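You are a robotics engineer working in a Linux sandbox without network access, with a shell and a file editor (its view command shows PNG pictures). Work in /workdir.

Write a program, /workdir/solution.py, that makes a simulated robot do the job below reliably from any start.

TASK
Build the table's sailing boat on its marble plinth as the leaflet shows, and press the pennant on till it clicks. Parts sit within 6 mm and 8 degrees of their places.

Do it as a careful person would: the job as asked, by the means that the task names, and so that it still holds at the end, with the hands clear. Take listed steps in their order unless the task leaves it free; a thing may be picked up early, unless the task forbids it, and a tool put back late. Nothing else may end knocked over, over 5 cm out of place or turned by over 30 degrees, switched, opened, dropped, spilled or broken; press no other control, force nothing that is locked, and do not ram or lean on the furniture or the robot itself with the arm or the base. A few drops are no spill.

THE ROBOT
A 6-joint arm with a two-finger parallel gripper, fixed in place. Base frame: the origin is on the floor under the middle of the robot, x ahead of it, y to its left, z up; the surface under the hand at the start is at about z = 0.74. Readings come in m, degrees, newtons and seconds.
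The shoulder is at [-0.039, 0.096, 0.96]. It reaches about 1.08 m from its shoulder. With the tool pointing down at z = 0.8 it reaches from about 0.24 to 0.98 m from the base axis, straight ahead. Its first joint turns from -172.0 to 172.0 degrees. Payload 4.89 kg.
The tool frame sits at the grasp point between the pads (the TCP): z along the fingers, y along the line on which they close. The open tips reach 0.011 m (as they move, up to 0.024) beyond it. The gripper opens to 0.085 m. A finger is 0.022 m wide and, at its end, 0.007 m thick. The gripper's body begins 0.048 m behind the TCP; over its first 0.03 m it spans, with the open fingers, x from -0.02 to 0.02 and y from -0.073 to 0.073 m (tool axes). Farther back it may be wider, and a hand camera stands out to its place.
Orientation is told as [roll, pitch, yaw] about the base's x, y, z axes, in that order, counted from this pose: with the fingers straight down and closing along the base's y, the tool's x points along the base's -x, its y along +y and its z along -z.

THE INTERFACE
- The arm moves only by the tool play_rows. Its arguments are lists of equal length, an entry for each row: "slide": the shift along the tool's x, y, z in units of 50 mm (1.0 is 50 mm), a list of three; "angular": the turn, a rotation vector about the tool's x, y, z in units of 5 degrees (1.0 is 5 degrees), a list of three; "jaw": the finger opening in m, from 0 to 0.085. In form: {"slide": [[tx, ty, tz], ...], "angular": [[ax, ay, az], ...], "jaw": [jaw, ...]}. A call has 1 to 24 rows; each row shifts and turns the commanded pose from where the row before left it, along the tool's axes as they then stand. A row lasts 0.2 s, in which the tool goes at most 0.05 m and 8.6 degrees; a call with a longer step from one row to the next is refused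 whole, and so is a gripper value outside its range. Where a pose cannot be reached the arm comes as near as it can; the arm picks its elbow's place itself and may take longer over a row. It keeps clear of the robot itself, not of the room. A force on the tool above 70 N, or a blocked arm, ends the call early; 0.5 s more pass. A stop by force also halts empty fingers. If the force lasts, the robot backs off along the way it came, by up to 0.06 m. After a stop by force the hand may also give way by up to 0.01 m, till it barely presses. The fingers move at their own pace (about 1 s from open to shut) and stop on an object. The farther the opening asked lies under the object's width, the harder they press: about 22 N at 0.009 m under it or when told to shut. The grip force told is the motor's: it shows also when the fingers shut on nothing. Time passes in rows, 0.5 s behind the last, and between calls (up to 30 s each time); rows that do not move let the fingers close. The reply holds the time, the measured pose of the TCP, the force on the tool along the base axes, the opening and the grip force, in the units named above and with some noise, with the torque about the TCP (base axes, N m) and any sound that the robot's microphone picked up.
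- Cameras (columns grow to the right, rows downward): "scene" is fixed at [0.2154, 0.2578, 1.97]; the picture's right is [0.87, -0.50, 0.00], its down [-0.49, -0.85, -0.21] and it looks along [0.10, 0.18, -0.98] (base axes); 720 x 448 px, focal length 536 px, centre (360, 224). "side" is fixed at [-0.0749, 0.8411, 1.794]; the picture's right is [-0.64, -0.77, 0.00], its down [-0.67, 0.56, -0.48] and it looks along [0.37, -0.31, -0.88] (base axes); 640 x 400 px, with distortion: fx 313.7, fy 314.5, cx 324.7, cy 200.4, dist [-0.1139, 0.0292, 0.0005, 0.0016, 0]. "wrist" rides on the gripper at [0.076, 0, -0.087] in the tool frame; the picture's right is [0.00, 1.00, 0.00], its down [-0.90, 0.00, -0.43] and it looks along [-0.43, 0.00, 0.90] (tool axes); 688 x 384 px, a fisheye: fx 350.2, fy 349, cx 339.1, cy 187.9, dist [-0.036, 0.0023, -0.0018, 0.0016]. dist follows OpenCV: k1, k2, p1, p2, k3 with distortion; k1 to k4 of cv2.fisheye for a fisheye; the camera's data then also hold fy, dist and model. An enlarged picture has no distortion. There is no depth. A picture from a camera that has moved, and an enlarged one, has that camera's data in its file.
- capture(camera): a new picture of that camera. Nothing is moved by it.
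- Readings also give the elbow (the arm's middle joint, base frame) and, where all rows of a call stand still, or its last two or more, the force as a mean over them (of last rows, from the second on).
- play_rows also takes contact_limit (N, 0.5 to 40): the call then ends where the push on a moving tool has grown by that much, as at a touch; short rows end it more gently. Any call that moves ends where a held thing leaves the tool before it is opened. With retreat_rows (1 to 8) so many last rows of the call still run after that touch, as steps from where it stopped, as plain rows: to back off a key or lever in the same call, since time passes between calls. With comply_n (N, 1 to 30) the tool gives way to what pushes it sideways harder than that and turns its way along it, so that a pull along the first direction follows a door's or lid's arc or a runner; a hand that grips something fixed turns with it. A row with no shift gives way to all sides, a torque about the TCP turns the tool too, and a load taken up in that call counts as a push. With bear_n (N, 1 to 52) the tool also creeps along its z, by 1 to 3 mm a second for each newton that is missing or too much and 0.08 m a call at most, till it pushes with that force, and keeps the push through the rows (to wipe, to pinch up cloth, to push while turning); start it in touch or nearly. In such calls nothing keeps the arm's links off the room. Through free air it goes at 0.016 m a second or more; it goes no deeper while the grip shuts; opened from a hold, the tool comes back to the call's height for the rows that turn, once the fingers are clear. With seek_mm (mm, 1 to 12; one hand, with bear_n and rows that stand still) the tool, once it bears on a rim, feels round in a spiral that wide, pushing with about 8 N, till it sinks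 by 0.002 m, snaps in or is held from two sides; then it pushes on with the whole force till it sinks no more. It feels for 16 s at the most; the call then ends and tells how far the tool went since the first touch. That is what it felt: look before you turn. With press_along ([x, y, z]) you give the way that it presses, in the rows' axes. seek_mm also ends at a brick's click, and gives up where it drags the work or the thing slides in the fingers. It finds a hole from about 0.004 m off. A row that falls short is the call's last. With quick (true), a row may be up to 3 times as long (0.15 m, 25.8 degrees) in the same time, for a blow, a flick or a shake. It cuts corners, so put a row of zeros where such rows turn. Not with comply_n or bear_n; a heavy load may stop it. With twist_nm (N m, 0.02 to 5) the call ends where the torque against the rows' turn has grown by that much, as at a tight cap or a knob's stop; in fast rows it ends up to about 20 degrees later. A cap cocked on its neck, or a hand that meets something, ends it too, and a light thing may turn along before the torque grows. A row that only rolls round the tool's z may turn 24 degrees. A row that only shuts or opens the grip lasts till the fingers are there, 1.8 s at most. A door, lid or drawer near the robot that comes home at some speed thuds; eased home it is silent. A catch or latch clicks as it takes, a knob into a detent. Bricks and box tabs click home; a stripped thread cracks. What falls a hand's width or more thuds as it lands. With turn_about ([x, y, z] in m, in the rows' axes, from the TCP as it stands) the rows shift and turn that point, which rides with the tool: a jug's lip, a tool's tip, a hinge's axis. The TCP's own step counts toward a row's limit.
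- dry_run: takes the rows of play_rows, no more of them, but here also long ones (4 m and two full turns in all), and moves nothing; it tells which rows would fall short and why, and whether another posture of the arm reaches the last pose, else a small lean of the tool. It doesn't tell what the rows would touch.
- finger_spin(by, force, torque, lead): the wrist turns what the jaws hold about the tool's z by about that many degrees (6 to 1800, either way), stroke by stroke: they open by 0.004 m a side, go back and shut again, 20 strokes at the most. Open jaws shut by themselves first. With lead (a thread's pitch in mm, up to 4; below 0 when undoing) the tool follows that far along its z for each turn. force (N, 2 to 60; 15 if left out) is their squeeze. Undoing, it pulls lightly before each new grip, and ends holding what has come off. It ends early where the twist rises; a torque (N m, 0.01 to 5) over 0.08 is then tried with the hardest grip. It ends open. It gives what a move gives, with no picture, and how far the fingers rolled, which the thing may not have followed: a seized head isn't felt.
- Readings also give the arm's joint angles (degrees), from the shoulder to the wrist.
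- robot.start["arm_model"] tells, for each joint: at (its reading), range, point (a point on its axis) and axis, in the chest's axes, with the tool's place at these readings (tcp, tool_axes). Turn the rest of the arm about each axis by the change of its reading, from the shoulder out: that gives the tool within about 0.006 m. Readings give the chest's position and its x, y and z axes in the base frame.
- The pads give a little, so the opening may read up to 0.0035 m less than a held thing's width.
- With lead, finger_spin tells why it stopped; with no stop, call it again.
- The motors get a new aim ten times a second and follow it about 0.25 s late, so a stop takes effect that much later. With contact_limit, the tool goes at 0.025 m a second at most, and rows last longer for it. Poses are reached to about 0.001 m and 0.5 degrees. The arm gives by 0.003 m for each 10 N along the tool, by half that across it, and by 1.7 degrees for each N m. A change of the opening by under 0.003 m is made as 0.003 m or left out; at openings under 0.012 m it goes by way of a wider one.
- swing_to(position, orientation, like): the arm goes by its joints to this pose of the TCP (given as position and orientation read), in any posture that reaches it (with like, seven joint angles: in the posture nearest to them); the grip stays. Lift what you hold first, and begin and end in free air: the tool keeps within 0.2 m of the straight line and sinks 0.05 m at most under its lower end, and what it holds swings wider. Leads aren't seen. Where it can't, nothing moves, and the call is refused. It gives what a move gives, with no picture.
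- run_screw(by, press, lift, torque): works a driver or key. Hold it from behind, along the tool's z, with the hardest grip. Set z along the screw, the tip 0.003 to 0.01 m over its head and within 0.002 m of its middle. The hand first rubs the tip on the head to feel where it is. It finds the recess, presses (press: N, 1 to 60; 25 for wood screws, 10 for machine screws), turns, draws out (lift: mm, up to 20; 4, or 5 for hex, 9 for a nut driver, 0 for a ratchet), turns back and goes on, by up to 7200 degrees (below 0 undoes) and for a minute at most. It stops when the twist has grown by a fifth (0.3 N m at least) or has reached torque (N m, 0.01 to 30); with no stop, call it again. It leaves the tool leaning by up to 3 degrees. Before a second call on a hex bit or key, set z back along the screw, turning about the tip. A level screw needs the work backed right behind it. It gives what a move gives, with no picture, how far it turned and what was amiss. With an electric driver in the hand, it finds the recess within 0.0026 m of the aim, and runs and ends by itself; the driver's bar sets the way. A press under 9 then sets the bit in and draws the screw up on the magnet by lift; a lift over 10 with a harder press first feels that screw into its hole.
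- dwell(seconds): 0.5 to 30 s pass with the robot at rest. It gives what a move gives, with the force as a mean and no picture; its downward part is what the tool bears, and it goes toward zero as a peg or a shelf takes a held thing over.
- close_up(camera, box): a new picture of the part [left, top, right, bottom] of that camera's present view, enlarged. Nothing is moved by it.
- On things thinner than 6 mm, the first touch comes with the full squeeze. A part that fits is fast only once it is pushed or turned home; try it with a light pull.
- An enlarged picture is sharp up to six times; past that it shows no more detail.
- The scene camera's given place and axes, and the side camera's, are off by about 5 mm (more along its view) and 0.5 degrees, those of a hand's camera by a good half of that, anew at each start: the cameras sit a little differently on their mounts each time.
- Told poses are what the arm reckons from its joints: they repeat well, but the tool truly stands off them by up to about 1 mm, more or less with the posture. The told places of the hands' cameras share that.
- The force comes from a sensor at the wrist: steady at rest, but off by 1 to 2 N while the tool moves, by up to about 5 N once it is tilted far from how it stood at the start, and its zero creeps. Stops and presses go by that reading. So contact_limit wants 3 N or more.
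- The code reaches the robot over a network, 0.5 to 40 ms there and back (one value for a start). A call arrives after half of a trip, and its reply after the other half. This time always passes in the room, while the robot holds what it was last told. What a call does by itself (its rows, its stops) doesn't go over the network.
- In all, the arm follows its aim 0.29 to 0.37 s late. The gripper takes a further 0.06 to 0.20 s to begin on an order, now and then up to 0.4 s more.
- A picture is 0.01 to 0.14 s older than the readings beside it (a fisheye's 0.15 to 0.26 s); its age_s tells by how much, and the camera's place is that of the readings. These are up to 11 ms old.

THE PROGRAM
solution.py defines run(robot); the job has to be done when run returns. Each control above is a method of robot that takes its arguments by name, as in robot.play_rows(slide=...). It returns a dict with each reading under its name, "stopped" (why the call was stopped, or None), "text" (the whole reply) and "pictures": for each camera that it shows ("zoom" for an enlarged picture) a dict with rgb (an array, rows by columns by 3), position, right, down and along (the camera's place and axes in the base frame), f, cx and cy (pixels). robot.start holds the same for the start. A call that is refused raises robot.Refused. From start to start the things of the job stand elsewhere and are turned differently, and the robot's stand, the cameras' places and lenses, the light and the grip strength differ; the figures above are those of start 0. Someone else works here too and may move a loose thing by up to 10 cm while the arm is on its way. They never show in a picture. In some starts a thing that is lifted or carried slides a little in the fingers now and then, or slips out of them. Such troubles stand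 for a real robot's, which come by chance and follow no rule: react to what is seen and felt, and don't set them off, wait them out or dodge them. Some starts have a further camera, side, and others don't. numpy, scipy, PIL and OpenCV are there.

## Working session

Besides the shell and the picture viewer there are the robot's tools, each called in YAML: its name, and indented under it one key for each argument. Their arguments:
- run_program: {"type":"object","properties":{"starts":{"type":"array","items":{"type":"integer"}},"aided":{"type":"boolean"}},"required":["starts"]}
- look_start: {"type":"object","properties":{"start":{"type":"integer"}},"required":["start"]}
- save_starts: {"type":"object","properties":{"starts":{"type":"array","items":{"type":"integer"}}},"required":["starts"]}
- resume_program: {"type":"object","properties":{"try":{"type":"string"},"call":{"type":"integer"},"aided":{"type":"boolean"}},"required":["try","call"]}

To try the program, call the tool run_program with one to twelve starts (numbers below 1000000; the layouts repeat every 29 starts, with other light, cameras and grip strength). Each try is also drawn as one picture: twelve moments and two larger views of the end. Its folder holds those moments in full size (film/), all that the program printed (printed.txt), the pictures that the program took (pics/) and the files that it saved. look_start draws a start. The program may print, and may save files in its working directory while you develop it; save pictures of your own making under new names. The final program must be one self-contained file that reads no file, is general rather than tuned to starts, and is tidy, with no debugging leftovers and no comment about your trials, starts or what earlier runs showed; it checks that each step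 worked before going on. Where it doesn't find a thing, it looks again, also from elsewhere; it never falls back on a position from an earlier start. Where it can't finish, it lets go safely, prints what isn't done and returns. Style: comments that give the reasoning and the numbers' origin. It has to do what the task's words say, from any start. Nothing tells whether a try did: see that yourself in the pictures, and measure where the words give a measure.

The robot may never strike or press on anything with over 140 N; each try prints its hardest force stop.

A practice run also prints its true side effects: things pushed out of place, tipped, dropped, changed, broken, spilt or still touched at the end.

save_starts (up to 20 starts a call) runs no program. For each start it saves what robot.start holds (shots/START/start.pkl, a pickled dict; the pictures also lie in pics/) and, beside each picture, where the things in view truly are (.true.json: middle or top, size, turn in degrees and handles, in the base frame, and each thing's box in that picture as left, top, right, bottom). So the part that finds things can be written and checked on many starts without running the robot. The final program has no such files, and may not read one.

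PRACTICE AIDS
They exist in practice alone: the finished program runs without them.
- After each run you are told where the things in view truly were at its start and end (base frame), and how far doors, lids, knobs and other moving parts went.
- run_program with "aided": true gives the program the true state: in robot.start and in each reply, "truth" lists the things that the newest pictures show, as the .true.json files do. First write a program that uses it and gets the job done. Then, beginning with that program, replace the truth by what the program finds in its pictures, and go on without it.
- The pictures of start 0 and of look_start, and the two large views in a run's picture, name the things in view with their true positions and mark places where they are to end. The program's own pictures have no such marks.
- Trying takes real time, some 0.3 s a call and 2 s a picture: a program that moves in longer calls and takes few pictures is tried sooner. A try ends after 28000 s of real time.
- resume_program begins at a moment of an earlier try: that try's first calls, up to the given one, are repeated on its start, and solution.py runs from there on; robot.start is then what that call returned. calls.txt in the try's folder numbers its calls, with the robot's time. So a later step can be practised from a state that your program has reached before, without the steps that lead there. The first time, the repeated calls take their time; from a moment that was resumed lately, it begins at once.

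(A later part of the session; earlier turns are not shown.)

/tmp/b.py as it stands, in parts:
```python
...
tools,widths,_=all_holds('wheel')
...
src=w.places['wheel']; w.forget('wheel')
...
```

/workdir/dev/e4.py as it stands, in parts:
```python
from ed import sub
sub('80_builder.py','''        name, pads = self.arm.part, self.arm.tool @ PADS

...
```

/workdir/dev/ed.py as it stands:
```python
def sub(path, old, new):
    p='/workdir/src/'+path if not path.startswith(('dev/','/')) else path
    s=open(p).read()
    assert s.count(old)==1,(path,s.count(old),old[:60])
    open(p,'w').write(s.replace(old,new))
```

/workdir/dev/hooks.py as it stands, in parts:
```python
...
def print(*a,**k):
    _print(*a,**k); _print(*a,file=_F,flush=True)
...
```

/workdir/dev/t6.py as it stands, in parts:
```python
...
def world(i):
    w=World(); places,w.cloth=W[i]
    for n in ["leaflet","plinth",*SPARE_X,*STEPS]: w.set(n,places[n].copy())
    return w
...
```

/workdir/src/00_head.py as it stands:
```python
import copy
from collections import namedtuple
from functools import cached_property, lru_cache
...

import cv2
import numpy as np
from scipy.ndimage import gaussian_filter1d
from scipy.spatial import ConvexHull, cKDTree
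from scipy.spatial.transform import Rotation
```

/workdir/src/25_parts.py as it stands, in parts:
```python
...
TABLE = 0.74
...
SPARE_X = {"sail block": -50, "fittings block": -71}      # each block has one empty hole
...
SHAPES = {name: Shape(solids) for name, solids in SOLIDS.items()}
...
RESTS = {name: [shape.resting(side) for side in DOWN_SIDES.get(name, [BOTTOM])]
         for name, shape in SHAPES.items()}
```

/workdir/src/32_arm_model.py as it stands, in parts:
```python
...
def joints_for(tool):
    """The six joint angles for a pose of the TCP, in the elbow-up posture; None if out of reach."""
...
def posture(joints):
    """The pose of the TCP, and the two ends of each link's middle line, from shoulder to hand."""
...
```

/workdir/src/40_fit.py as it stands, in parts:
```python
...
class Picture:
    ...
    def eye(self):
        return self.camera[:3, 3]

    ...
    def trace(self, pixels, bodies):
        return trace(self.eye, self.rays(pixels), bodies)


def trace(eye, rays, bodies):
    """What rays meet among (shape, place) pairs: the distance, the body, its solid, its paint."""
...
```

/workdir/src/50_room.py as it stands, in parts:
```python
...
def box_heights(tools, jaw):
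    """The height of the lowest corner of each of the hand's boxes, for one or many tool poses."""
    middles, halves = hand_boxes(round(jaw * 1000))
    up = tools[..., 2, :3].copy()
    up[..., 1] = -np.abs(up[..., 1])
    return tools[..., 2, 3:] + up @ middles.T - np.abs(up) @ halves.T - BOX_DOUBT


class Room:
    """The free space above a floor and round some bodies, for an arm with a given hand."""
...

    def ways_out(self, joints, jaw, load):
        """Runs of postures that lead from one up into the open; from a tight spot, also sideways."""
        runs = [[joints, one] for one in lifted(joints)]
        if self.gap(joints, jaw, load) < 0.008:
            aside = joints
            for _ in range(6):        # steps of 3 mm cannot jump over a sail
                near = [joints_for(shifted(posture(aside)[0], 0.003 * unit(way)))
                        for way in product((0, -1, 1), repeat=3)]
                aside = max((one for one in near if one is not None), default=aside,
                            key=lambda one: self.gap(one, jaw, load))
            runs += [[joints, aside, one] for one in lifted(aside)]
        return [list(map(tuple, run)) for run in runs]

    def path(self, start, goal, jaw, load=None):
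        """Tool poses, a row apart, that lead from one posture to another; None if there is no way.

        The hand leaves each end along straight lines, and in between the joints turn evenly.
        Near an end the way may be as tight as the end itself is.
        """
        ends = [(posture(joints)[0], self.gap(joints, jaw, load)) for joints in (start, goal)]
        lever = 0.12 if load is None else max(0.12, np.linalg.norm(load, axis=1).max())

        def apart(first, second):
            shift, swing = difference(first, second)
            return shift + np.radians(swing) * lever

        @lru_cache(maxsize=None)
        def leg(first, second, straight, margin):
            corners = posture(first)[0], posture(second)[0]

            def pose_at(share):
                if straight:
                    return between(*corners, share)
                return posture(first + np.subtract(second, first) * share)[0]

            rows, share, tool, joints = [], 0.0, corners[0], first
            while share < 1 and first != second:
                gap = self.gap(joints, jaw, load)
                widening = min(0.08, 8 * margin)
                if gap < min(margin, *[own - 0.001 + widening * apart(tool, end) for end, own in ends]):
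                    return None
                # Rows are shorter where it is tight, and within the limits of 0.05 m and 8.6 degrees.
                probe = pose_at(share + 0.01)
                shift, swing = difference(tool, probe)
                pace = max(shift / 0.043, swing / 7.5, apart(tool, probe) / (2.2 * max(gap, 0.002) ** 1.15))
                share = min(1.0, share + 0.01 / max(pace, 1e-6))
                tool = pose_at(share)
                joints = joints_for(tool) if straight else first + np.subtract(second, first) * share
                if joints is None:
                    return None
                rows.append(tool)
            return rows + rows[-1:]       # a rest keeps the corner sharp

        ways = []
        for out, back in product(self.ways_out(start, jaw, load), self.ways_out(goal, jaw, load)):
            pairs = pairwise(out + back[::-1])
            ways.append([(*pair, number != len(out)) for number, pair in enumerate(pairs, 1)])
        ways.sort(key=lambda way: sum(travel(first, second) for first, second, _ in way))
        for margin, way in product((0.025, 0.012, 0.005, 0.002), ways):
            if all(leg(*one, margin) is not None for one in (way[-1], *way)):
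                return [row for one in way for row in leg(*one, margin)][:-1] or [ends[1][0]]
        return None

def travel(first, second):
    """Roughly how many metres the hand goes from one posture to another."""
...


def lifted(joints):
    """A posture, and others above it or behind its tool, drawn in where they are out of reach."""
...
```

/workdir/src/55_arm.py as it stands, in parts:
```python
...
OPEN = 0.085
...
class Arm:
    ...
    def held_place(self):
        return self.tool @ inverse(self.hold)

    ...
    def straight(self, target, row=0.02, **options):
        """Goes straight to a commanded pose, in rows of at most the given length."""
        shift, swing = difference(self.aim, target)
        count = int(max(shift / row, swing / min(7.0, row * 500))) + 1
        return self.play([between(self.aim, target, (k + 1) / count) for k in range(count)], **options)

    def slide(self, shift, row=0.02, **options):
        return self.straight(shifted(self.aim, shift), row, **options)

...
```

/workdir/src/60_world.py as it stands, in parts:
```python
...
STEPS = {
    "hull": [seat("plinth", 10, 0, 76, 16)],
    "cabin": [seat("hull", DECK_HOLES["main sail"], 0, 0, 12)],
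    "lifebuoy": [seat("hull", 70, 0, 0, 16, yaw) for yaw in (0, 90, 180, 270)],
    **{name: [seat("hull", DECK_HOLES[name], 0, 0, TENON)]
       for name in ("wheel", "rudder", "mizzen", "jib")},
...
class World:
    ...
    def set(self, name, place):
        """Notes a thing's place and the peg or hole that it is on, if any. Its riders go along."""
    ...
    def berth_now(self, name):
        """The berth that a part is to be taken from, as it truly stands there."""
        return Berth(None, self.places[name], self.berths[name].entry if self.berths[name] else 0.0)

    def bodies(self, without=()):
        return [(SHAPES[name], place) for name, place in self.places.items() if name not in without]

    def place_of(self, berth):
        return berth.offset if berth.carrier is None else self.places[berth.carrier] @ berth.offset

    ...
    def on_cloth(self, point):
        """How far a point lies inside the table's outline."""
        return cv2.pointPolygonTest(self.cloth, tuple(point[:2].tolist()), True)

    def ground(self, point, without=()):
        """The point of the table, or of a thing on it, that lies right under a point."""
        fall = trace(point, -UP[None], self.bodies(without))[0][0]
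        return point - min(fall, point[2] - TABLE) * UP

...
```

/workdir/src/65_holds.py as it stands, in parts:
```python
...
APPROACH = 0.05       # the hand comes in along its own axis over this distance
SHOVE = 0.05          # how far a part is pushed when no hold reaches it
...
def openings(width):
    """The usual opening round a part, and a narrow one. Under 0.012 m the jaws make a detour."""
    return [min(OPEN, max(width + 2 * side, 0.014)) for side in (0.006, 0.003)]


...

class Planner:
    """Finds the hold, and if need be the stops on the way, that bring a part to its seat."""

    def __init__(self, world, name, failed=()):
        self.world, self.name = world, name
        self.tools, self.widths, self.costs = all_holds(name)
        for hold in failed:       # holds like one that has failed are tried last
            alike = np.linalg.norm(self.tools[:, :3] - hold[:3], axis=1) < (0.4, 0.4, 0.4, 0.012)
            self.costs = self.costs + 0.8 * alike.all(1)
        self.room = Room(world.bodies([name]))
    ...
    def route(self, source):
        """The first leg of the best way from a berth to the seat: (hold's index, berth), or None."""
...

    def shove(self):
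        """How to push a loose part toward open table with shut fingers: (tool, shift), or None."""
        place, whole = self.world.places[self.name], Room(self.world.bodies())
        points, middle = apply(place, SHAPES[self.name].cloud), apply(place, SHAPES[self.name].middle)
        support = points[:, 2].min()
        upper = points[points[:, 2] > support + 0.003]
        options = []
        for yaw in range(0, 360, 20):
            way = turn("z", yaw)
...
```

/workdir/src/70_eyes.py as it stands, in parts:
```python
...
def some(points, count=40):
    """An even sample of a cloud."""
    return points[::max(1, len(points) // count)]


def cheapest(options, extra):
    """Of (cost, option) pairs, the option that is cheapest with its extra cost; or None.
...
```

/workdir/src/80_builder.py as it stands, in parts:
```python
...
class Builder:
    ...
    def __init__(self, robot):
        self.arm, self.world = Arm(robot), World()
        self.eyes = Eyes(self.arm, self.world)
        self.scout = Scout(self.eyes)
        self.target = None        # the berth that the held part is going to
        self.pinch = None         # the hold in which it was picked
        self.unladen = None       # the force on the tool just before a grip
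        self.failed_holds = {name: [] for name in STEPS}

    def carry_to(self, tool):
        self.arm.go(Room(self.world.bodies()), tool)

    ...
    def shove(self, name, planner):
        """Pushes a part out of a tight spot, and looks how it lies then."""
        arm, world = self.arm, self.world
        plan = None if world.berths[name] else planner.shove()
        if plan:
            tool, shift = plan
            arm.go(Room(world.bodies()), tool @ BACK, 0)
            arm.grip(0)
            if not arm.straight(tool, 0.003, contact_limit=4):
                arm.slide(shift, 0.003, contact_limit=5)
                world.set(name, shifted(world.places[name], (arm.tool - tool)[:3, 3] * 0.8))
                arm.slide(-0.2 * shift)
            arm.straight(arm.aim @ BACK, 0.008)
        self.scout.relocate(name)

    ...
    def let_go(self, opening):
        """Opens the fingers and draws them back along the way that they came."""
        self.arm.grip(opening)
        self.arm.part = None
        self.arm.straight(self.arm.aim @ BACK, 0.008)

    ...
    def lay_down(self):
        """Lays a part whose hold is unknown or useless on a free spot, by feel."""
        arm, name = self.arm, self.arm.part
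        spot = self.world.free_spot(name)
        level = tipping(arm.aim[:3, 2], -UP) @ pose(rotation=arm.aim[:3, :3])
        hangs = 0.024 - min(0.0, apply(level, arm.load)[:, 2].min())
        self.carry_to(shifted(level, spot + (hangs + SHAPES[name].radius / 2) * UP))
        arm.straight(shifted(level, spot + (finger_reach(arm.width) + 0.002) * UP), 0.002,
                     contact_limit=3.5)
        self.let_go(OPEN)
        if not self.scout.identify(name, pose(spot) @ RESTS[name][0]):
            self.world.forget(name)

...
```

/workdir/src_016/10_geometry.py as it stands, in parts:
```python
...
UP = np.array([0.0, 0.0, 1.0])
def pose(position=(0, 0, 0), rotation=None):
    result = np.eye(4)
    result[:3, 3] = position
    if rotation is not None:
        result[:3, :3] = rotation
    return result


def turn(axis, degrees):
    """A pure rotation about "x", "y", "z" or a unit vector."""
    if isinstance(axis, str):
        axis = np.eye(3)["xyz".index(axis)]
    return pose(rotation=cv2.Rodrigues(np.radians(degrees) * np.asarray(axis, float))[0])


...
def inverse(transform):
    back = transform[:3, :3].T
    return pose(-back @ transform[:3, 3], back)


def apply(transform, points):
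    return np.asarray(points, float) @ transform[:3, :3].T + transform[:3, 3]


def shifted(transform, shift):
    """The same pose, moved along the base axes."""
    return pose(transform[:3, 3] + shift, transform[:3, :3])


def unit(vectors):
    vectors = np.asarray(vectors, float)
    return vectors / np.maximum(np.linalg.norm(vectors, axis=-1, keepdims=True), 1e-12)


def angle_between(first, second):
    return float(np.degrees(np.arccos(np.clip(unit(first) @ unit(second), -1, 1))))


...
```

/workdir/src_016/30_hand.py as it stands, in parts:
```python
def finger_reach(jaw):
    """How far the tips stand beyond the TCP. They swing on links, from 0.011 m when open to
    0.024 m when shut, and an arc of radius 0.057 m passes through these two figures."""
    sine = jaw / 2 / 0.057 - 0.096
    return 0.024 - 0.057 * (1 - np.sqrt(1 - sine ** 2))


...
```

```bash
cd /workdir/dev; cat > /tmp/e1.py <<'EOF'
from ed import sub
s=open('/workdir/src/50_room.py').read()
a=s.index("    def ways_out("); b=s.index("        ends = [(posture")
s=s[:a]+'''    def path(self, start, goal, jaw, load=None):
        """Tool poses, a row apart, that lead from one posture to another; None if there is no way."""
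        rows = self.plain_path(start, goal, jaw, load)
        if rows is None:
            out, back = (self.way_out(joints, jaw, load) for joints in (start, goal))
            middle = out and back and self.plain_path(joints_for(out[-1]), joints_for(back[-1]), jaw, load)
            rows = middle and out + middle + back[::-1]
        return rows

    def way_out(self, joints, jaw, load):
        """Tool poses that lead from under or between things into the open; None if there is no way.

        The search spreads in steps of 4 mm, too short to jump over anything, where there is most room.
        """
        tool, gap = posture(joints)[0], self.gap(joints, jaw, load)
        least = min(gap - 0.0005, 0.001)
        trails, queue = {(0, 0, 0): [tool]}, [(0.0, gap, (0, 0, 0))]
        while queue and len(trails) < 5000:
            _, gap, cell = heappop(queue)
            if gap > 0.02:
                return trails[cell]
            for step in (*np.eye(3, dtype=int), *-np.eye(3, dtype=int)):
                near = tuple(cell + step)
                if near not in trails:
                    trails[near] = trails[cell] + [shifted(tool, 0.004 * np.array(near))]
                    joints = joints_for(trails[near][-1])
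                    if joints is not None and (gap := self.gap(joints, jaw, load)) > least:
                        heappush(queue, (-gap - 0.0001 * (np.linalg.norm(near) + near[2]), gap, near))
        return None

    def plain_path(self, start, goal, jaw, load):
        """A way that is straight in the joints, if need be between postures right above its ends.

        Near an end it may be as tight as the end itself is.
        """
'''+s[b:]
a=s.index("        ways = []"); b=s.index("def travel(")
s=s[:a]+'''        ways = [[(tuple(first), tuple(second), straight) for first, second, straight
                 in ((start, out, True), (out, back, False), (back, goal, True))]
                for out, back in product(lifted(start), lifted(goal))]
        ways.sort(key=lambda way: sum(travel(first, second) for first, second, _ in way))
        for margin, way in product((0.025, 0.012, 0.005), ways):
            if all(leg(*one, margin) is not None for one in (way[-1], *way)):
                return [row for one in way for row in leg(*one, margin)][:-1] or [ends[1][0]]
        return None


'''+s[b:]
open('/workdir/src/50_room.py','w').write(s)
sub('00_head.py','from itertools import chain, islice, pairwise, product','from heapq import heappop, heappush\nfrom itertools import chain, islice, product')

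s=open('/workdir/src/65_holds.py').read()
a=s.index("    def shove(self):")
s=s[:a]+'''    def pushes(self):
        """The pushes that take a loose part to more open table: (cost, start and heading) pairs."""
        points = apply(self.world.places[self.name], SHAPES[self.name].cloud)
        points = some(points[points[:, 2] > points[:, 2].min() + 0.003], 300)
        for yaw in range(0, 360, 20):
            frame = pose(points.mean(0)) @ turn("z", yaw)
            ahead, aside, _ = apply(inverse(frame), points).T
            for lane in np.arange(aside.min() + 0.005, aside.max(), 0.012):
                tip = frame @ pose((ahead[np.abs(aside - lane) < 0.011].min(), lane, 0))
                stages = pushed(points, tip[:3, 3], SHOVE * tip[:3, 0])
                gaps = [self.room.tree.query(stage, distance_upper_bound=0.08)[0] for stage in stages]
                if np.min(gaps[1:]) > 0.002 and self.world.on_cloth(stages[-1].mean(0)) > 0.05:
                    yield abs(lane) / 10 - np.minimum(gaps[-1], 0.08).mean(), tip

    def shove(self, earlier):
        """How to push a loose part with shut fingers, unlike some earlier pushes: (tool, shift)."""
        whole, support = Room(self.world.bodies()), self.support(self.world.berth_now(self.name))
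        options = []
        for cost, tip in self.pushes():
            for roll, lean, spin in product((0, -30, 30, -55, 55), (0, -25, 25, -50), range(0, 360, 90)):
                tool = tip @ turn("x", 180 + roll) @ turn("y", lean) @ turn("z", spin)
                tool = shifted(tool @ pose((0, 0, -finger_reach(0))), -0.016 * tip[:3, 0])
                tool = shifted(tool, (support + 0.003 - box_heights(tool, 0).min()) * UP)
                tried = sum(np.linalg.norm((tool - other)[:3, 3]) < 0.02 for other in earlier)
                options.append((cost + (abs(roll) + abs(lean)) / 6000 + 0.03 * tried,
                                (tool, (SHOVE + 0.005) * tip[:3, 0])))

        def blocked(option):
            tool, shift = option
            checks = [(whole, tool @ pose((0, 0, -back))) for back in (0, 0.02, APPROACH)]
            checks += [(self.room, shifted(tool, share * shift)) for share in (0.3, 0.6, 1)]
            checks += [(self.room, shifted(tool, 0.8 * shift) @ pose((0, 0, -APPROACH)))]
            free = all((joints := joints_for(one)) is not None
                       and room.gap(joints, 0, support=support) > 0.002 for room, one in checks)
            return 0 if free else np.inf

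        return cheapest(options, blocked)


'''
s=s.replace('''class Planner:
''','''def pushed(points, spot, shift):
    """Where the points of a thing on the table are, at five stages of a push on one spot.

    Friction resists turning about as inertia would, so the thing turns as in a blow.
    """
    stages, step = [], shift / 5
    for _ in range(5):
        arms = (points - points.mean(0))[:, :2]
        x, y, _ = spot - points.mean(0)
        swing = (x * step[1] - y * step[0]) / (np.sum(arms ** 2) / len(arms) + x ** 2 + y ** 2)
        points = apply(pose(spot + step) @ turn("z", np.degrees(swing)), points - spot)
        spot = spot + step
        stages.append(points)
    return stages


class Planner:
''')
open('/workdir/src/65_holds.py','w').write(s)
sub('80_builder.py','''planner.shove()
        if plan:
            tool, shift = plan
''','''planner.shove(self.shoves)
        if plan:
            tool, shift = plan
            self.shoves.append(tool)
''')
sub('80_builder.py','''        self.failed_holds = {name: [] for name in STEPS}
''','''        self.failed_holds = {name: [] for name in STEPS}
        self.shoves = []          # the tool's poses at the start of each push so far
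''')
sub('80_builder.py','''        self.carry_to(shifted(level, spot + (hangs + SHAPES[name].radius / 2) * UP))
        arm.straight(shifted(level, spot + (finger_reach(arm.width) + 0.002) * UP), 0.002,
                     contact_limit=3.5)
        self.let_go(OPEN)
''','''        opening = OPEN
        try:
            self.carry_to(shifted(level, spot + (hangs + SHAPES[name].radius / 2) * UP))
        except Trouble:
            if not arm.part:
                raise
            # It is hemmed in where it was picked, so it goes back there.
            spot, opening = self.world.ground(arm.held_place[:3, 3]), openings(arm.width)[1]
        arm.slide((TABLE + 0.002 - box_heights(arm.aim, arm.width).min()) * UP, 0.002, contact_limit=3.5)
        self.let_go(opening)
''')
EOF
PYTHONPATH=.:$PYTHONPATH python /tmp/e1.py; PYTHONPATH=.:$PYTHONPATH python /tmp/b.py 2>&1| grep -v "^ [sg] " | awk 'NR<4 || NR%6==0'
cat > t13.py <<'EOF'
# random fallen poses near the boat: can the planner (with predicted shoves) get them out?  t13.py start n name...
from t6 import *
def drop(w,name,rng):
    room=Room(w.bodies([name]))
    while True:
        rest=RESTS[name][rng.integers(min(4,len(RESTS[name])))]
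        xy=apply(w.places['plinth'],(rng.uniform(-.26,.26),rng.uniform(-.12,.12),0))
        pl=pose((xy[0],xy[1],TABLE))@turn('z',rng.uniform(0,360))@rest
        pts=apply(pl,SHAPES[name].cloud); d=room.tree.query(pts)[0].min()
        if .002<d<.015 and all(w.ground(p+.012*UP,[name])[2]<TABLE+1e-4 and np.isinf(trace(p,-UP[None],w.bodies([name]))[0][0]) for p in some(pts,10)):
            inside=[np.all((apply(inverse(w.places[b]),pts)>SHAPES[b].low-.001)&(apply(inverse(w.places[b]),pts)<SHAPES[b].high),1).any() for b in ('plinth',*SPARE_X)]
            if not any(inside): return pl
if __name__=='__main__':
  i=int(sys.argv[1]); rng=np.random.default_rng(i)
  for name in sys.argv[3:]:
    for rep in range(int(sys.argv[2])):
        w=world(i)
        for n in STEPS:
            if n==name: break
            w.set(n,w.place_of(STEPS[n][0]))
        w.set(name,drop(w,name,rng)); rel=apply(inverse(w.places['plinth'])@w.places[name],SHAPES[name].middle)
        t=time.process_time(); out=[]; earlier=[]
        for leg in range(7):
            P=Planner(w,name); src=w.berth_now(name); r=P.route(src)
            if r is None:
                t1=time.process_time(); plan=P.shove(earlier)
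                if not plan: out.append('STUCK'); break
                tool,shift=plan; earlier.append(tool); out.append(f'shove({angle_between(tool[:3,2],-UP):.0f},{time.process_time()-t1:.0f}s)')
                pts=apply(w.places[name],SHAPES[name].cloud); spot=apply(tool,(0,0,finger_reach(0)))+.016*unit(shift)
                end=pushed(pts,spot,unit(shift)*SHOVE)[-1]
                R=Rotation.align_vectors(end-end.mean(0),pts-pts.mean(0))[0].as_matrix()
                w.set(name,pose(end.mean(0),R)@pose(-pts.mean(0))@w.places[name]); continue
            idx,berth=r; hold,width=P.tools[idx],P.widths[idx]
            a=joints_for(shifted(w.place_of(src)@hold,(src.entry+.02)*UP)); b=joints_for(shifted(w.place_of(berth)@hold,(berth.entry+.012)*UP))
            room=Room(w.bodies([name])); load=apply(inverse(hold),SHAPES[name].cloud)
            p=room.path(a,b,width,load); lift=min(room.tree.query(apply(w.places[name],SHAPES[name].cloud)+k*UP)[0].min() for k in (.007,.014,.02))
            out.append(f"{berth.carrier}/w{width*1000:.0f}"+('' if p else ' NOPATH')+(' LIFTHIT' if lift<.0015 and not src.entry else ''))
            w.set(name,w.place_of(berth))
            if berth in STEPS[name]: break
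        else: out.append('LOOP')
        print(name,np.round(rel[:2]*1000),*out,f'{time.process_time()-t:.0f}s',flush=True)
EOF
(PYTHONPATH=.:$PYTHONPATH timeout 550 python t13.py 2 6 mizzen pennant > /tmp/o1 2>&1 &  PYTHONPATH=.:$PYTHONPATH timeout 550 python t13.py 14 6 wheel rudder > /tmp/o2 2>&1; wait); cat /tmp/o1 /tmp/o2
```

```text
start [ 59.959  22.249 115.787 136.78   80.885  -6.737] 0.0031922551356256008 goal [ 52.117  22.513 111.897 152.639  76.522  54.678] [0.285 0.599 0.886] 0.020216215719372224
Traceback (most recent call last):
  File "/tmp/b.py", line 26, in <module>
  File "/workdir/src/70_eyes.py", line 161, in view_berth
mizzen [ 69. 112.] None/w8 sail block/w8 hull/w11 6s
mizzen [-32.  94.] shove(30,6s) shove(55,2s) sail block/w8 hull/w11 21s
mizzen [-106. -118.] None/w8 sail block/w8 hull/w11 4s
mizzen [ -94. -108.] sail block/w8 hull/w11 2s
mizzen [-151.  -14.] None/w8 sail block/w8 hull/w11 6s
mizzen [-229.  -70.] sail block/w8 hull/w11 2s
pennant [24. 70.] shove(55,1s) fittings block/w22 main sail/w48 8s
pennant [-153.  -58.] main sail/w15 0s
pennant [155.  28.] STUCK 33s
pennant [ 61. -82.] fittings block/w48 main sail/w48 1s
pennant [-92. -76.] fittings block/w22 main sail/w48 2s
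pennant [-79.  83.] None/w15 fittings block/w48 main sail/w48 5s
wheel [-227.   35.] shove(59,1s) shove(0,1s) None/w62 hull/w32 29s
wheel [132. -81.] None/w12 fittings block/w12 hull/w32 13s
wheel [166.  39.] shove(38,3s) shove(0,0s) shove(25,1s) None/w62 hull/w32 47s
wheel [-185.   94.] shove(30,2s) None/w12 fittings block/w12 hull/w32 28s
wheel [158.  41.] shove(25,4s) shove(55,3s) shove(38,1s) None/w62 hull/w32 51s
wheel [149. -36.] fittings block/w12 hull/w32 6s
rudder [-175.   32.] None/w42 hull/w42 2s
rudder [-159.  -21.] hull/w12 1s
rudder [-135.   64.] hull/w12 2s
rudder [  6. -88.] None/w42 hull/w42 2s
rudder [ 65. -74.] shove(59,1s) None/w42 hull/w42 3s
rudder [-218.   31.] shove(59,2s) None/w12 None/w12 hull/w12 15s
```

```bash
cd /workdir; cat /tmp/b.py; cat build.sh; wc -l src/*; cat src/50_room.py
```

```text
from lib import *
w,wf=loadstate('021_start3','lifebuoy')
tools,widths,_=all_holds('wheel')
idx=[i for i in range(len(tools)) if np.allclose(tools[i][:3,3]*1000,[-8,-6.12,38.27],atol=.02) and np.allclose(tools[i][:3,2],[0,.38,-.92],atol=.01)]
src=w.places['wheel']; w.forget('wheel')
p=loadpic(picfile('021_start3',229)); t0=p.mount@inverse(CAMERA)
i=min(idx,key=lambda i:difference(src@tools[i],t0)[1]); hold=tools[i]
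tool=src@hold; tool[:3,3]=[.170,.5345,.8207]
class A: pass
class FakeArm(Arm):
    def __init__(s): s.part='wheel'; s.hold=hold; s.jaw=0; s.aim=tool
    tool=property(lambda s:tool); joints=property(lambda s:joints_for(tool)); width=property(lambda s:.0316)
    def play(s,rows,**k): print('rows',len(rows)); raise SystemExit
    def go(s,room,target,opening=OPEN):
        g=joints_for(target); print('start',s.joints,room.gap(s.joints,.0316,s.load),'goal',g,target[:3,3],room.gap(g,.0316,s.load))
        for j in lifted(s.joints): print(' s',j,posture(j)[0][:3,3],room.gap(j,.0316,s.load))
        for j in lifted(g): print(' g',j,posture(j)[0][:3,3],room.gap(j,.0316,s.load))
        
        runs=room.ways_out(s.joints,.0316,s.load)
        for run in []:
            print([ (posture(j)[0][:3,3], round(room.gap(j,.0316,s.load),4)) for j in run[1:]], [round(room.gap(run[-2]+(run[-1]-run[-2])*k,.0316,s.load)*1000,1) for k in np.linspace(0,1,14)])
        t=time.time(); r=room.path(s.joints,g,.0316,s.load); print(time.time()-t); [print(x[:3,3],room.gap(joints_for(x),.0316,s.load)) for x in r]; raise SystemExit
e=Eyes.__new__(Eyes); e.arm=FakeArm(); e.world=w
b=STEPS['wheel'][0]; hover=shifted(w.place_of(b)@hold,(b.entry+HOVER)*UP)
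mouth=apply(w.place_of(b),SHAPES['wheel'].cloud); pts=apply(w.places['hull'],SHAPES['hull'].cloud); mouth=pts[cKDTree(mouth).query(pts)[0]<.008]
e.view_berth(hover,mouth,'hull')
#!/bin/bash
# build.sh            -> final solution.py
# build.sh dev [state.pkl] -> with logging hooks (and a resumed world)
cd /workdir
cat src/*.py > solution.py
if [ "$1" = dev ]; then
  cat dev/hooks.py >> solution.py
  echo "DROP = [$DROP]" >> solution.py
  if [ -n "$2" ]; then python -c "import pickle,sys;b=open('$2','rb').read();print('RESUME =',b);print('resume at call',pickle.loads(b)[-1],file=sys.stderr)" >> solution.py; else echo "RESUME = None" >> solution.py; fi
fi
python -c "import solution"
    12 src/00_head.py
    83 src/10_geometry.py
   140 src/20_shapes.py
   108 src/25_parts.py
    24 src/30_hand.py
    92 src/32_arm_model.py
   325 src/40_fit.py
   182 src/45_search.py
   158 src/50_room.py
   135 src/55_arm.py
   130 src/60_world.py
   304 src/65_holds.py
   196 src/70_eyes.py
   259 src/75_scout.py
   338 src/80_builder.py
  2486 total
# --------------------------------------------------------------------------- keeping clear

FAR = 0.04        # gaps wider than this need not be known


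def hand_gap(points, jaw, not_for_tips=None):
    """How near points, given in the tool frame, come to the hand."""
    middles, halves = (array.astype(np.float32) for array in hand_boxes(round(jaw * 1000)))
    x, y, z = points.T
    near = ((z < 0.024 + FAR) & (z > -0.15 - FAR) & (np.abs(x - 0.023) < 0.081 + FAR)
            & (np.abs(y) < 0.074 + FAR))
    points = points[near]
    points[:, 1] = np.abs(points[:, 1])
    outside = np.maximum(np.abs(points[:, None] - middles) - halves, 0)
    squares = np.einsum("pbk,pbk->pb", outside, outside)
    if not_for_tips is not None:
        squares[not_for_tips[near], :TIP_BOXES] = 1
    return float((np.sqrt(squares.min(0, initial=1)) - BOX_DOUBT).min())


def box_heights(tools, jaw):
    """The height of the lowest corner of each of the hand's boxes, for one or many tool poses."""
    middles, halves = hand_boxes(round(jaw * 1000))
    up = tools[..., 2, :3].copy()
    up[..., 1] = -np.abs(up[..., 1])
    return tools[..., 2, 3:] + up @ middles.T - np.abs(up) @ halves.T - BOX_DOUBT


class Room:
    """The free space above a floor and round some bodies, for an arm with a given hand."""

    def __init__(self, bodies, floor=TABLE):
        points = np.vstack([np.zeros(3), *[apply(place, shape.cloud) for shape, place in bodies]])
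        self.points, self.floor = points.astype(np.float32), floor
        self.tree = cKDTree(points, balanced_tree=False, compact_nodes=False)

    def gap(self, joints, jaw, load=None, support=None):
        """The least gap left by the arm, the hand, and a load given as points in the tool frame.

        The fingertips have to come very near to what a part stands on. If the height of that
        support is given, it is for the caller to keep them above it.
        """
        tool, links = posture(joints)
        balls, radii = arm_balls(links)
        frame = tool.astype(np.float32)
        gaps = [FAR, hand_gap((self.points - frame[:3, 3]) @ frame[:3, :3], jaw,
                              support and self.points[:, 2] < support + 0.001)]
        away = np.minimum(self.tree.query(balls, distance_upper_bound=0.11)[0], balls[:, 2] - TABLE)
        gaps.append((away - radii).min())
        # The camera stands out far enough to meet the forearm.
        lens = apply(tool, CAMERA[:3, 3])
        gaps.append(np.linalg.norm(balls[:sum(LINK_BALLS[:5])] - lens, axis=1).min() - 0.08)
        gaps.append(box_heights(tool, jaw)[TIP_BOXES if support else 0:].min() - self.floor)
        if load is not None:
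            points = apply(tool, load)
            gaps += [self.tree.query(points, distance_upper_bound=FAR)[0].min() - 0.001,
                     points[:, 2].min() - self.floor]
        return min(gaps)

    def path(self, start, goal, jaw, load=None):
        """Tool poses, a row apart, that lead from one posture to another; None if there is no way."""
        rows = self.plain_path(start, goal, jaw, load)
        if rows is None:
            out, back = (self.way_out(joints, jaw, load) for joints in (start, goal))
            middle = out and back and self.plain_path(joints_for(out[-1]), joints_for(back[-1]), jaw, load)
            rows = middle and out + middle + back[::-1]
        return rows

    def way_out(self, joints, jaw, load):
        """Tool poses that lead from under or between things into the open; None if there is no way.

        The search spreads in steps of 4 mm, too short to jump over anything, where there is most room.
        """
        tool, gap = posture(joints)[0], self.gap(joints, jaw, load)
        least = min(gap - 0.0005, 0.001)
        trails, queue = {(0, 0, 0): [tool]}, [(0.0, gap, (0, 0, 0))]
        while queue and len(trails) < 5000:
            _, gap, cell = heappop(queue)
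            if gap > 0.02:
                return trails[cell]
            for step in (*np.eye(3, dtype=int), *-np.eye(3, dtype=int)):
                near = tuple(cell + step)
                if near not in trails:
                    trails[near] = trails[cell] + [shifted(tool, 0.004 * np.array(near))]
                    joints = joints_for(trails[near][-1])
                    if joints is not None and (gap := self.gap(joints, jaw, load)) > least:
                        heappush(queue, (-gap - 0.0001 * (np.linalg.norm(near) + near[2]), gap, near))
        return None

    def plain_path(self, start, goal, jaw, load):
        """A way that is straight in the joints, if need be between postures right above its ends.

        Near an end it may be as tight as the end itself is.
        """
        ends = [(posture(joints)[0], self.gap(joints, jaw, load)) for joints in (start, goal)]
        lever = 0.12 if load is None else max(0.12, np.linalg.norm(load, axis=1).max())

        def apart(first, second):
            shift, swing = difference(first, second)
            return shift + np.radians(swing) * lever

        @lru_cache(maxsize=None)
        def leg(first, second, straight, margin):
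            corners = posture(first)[0], posture(second)[0]

            def pose_at(share):
                if straight:
                    return between(*corners, share)
                return posture(first + np.subtract(second, first) * share)[0]

            rows, share, tool, joints = [], 0.0, corners[0], first
            while share < 1 and first != second:
                gap = self.gap(joints, jaw, load)
                widening = min(0.08, 8 * margin)
                if gap < min(margin, *[own - 0.001 + widening * apart(tool, end) for end, own in ends]):
                    return None
                # Rows are shorter where it is tight, and within the limits of 0.05 m and 8.6 degrees.
                probe = pose_at(share + 0.01)
                shift, swing = difference(tool, probe)
                pace = max(shift / 0.043, swing / 7.5, apart(tool, probe) / (2.2 * max(gap, 0.002) ** 1.15))
                share = min(1.0, share + 0.01 / max(pace, 1e-6))
                tool = pose_at(share)
                joints = joints_for(tool) if straight else first + np.subtract(second, first) * share
                if joints is None:
                    return None
                rows.append(tool)
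            return rows + rows[-1:]       # a rest keeps the corner sharp

        ways = [[(tuple(first), tuple(second), straight) for first, second, straight
                 in ((start, out, True), (out, back, False), (back, goal, True))]
                for out, back in product(lifted(start), lifted(goal))]
        ways.sort(key=lambda way: sum(travel(first, second) for first, second, _ in way))
        for margin, way in product((0.025, 0.012, 0.005), ways):
            if all(leg(*one, margin) is not None for one in (way[-1], *way)):
                return [row for one in way for row in leg(*one, margin)][:-1] or [ends[1][0]]
        return None


def travel(first, second):
    """Roughly how many metres the hand goes from one posture to another."""
    return float(np.linalg.norm(np.radians(np.subtract(second, first)) * (0.6, 0.6, 0.45, 0.25, 0.25, 0.12)))


def lifted(joints):
    """A posture, and others above it or behind its tool, drawn in where they are out of reach."""
    tool = posture(joints)[0]
    upright = pose(tool[:3, 3]) @ tipping(tool[:3, 2], -UP) @ pose(rotation=tool[:3, :3])
    inward = unit((SHOULDER - tool[:3, 3]) * (1, 1, 0))
    wanted = [shifted(tool, height * UP) for height in (0.04, 0.09, 0.16, 0.25)]
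    wanted += [tool @ pose((0, 0, -0.08)), shifted(tool, 0.1 * inward + 0.04 * UP)]
    wanted += [shifted(upright, height * UP) for height in (0.15, 0.3)]
    found = [joints]
    for one in wanted:
        options = (joints_for(shifted(one, inward * way)) for way in np.arange(0, 0.4, 0.03))
        found += islice((option for option in options if option is not None), 1)
    return found
```

```bash
cd /workdir; ./build.sh; cd dev; PYTHONPATH=.:$PYTHONPATH python /tmp/b.py 2>&1 | tail -30
```

```text
 s [ 55.691   6.025 129.473 133.561  81.004 -11.058] [0.15  0.437 0.861] 0.03899473729729652
 s [ 64.156   9.994 105.019 115.014  90.     -2.44 ] [0.17  0.534 0.971] 0.0319315604865551
 s [64.156  5.066 87.937 93.003 90.    -2.44 ] [0.17  0.534 1.121] 0.04
 g [ 52.117  22.513 111.897 152.639  76.522  54.678] [0.285 0.599 0.886] 0.020216215719372224
 g [ 52.117  18.69  109.861 146.779  76.522  54.678] [0.285 0.599 0.926] 0.04
 g [ 52.117  14.633 106.543 139.404  76.522  54.678] [0.285 0.599 0.976] 0.04
 g [ 52.117  10.372 100.516 129.116  76.522  54.678] [0.285 0.599 1.046] 0.04
 g [ 52.117   7.352  90.45  116.03   76.522  54.678] [0.285 0.599 1.136] 0.04
 g [ 50.027  12.319 112.214 142.273  75.877  52.632] [0.285 0.569 0.96 ] 0.04
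 g [ 48.23    6.426 125.613 149.339  75.336  50.863] [0.25  0.506 0.926] 0.04
 g [ 57.338  19.646  82.459 102.105  90.     57.728] [0.285 0.599 1.036] 0.04
 g [57.338 19.218 60.98  80.198 90.    57.728] [0.285 0.599 1.186] 0.04
Traceback (most recent call last):
  File "/tmp/b.py", line 26, in <module>
    e.view_berth(hover,mouth,'hull')
    ~~~~~~~~~~~~^^^^^^^^^^^^^^^^^^^^
  File "/workdir/src/70_eyes.py", line 161, in view_berth
    self.move([(up + out, shifted(hover, out * turn("z", yaw)[:3, 0] + up * UP))
    ~~~~~~~~~^^^^^^^^^^^^^^^^^^^^^^^^^^^^^^^^^^^^^^^^^^^^^^^^^^^^^^^^^^^^^^^^^^^
  File "/workdir/src/70_eyes.py", line 113, in move
    arm.go(room, best[0])
    ~~~~~~^^^^^^^^^^^^^^^
  File "/tmp/b.py", line 19, in go
    runs=room.ways_out(s.joints,.0316,s.load)
         ^^^^^^^^^^^^^
AttributeError: 'Room' object has no attribute 'ways_out'. Did you mean: 'way_out'?
```

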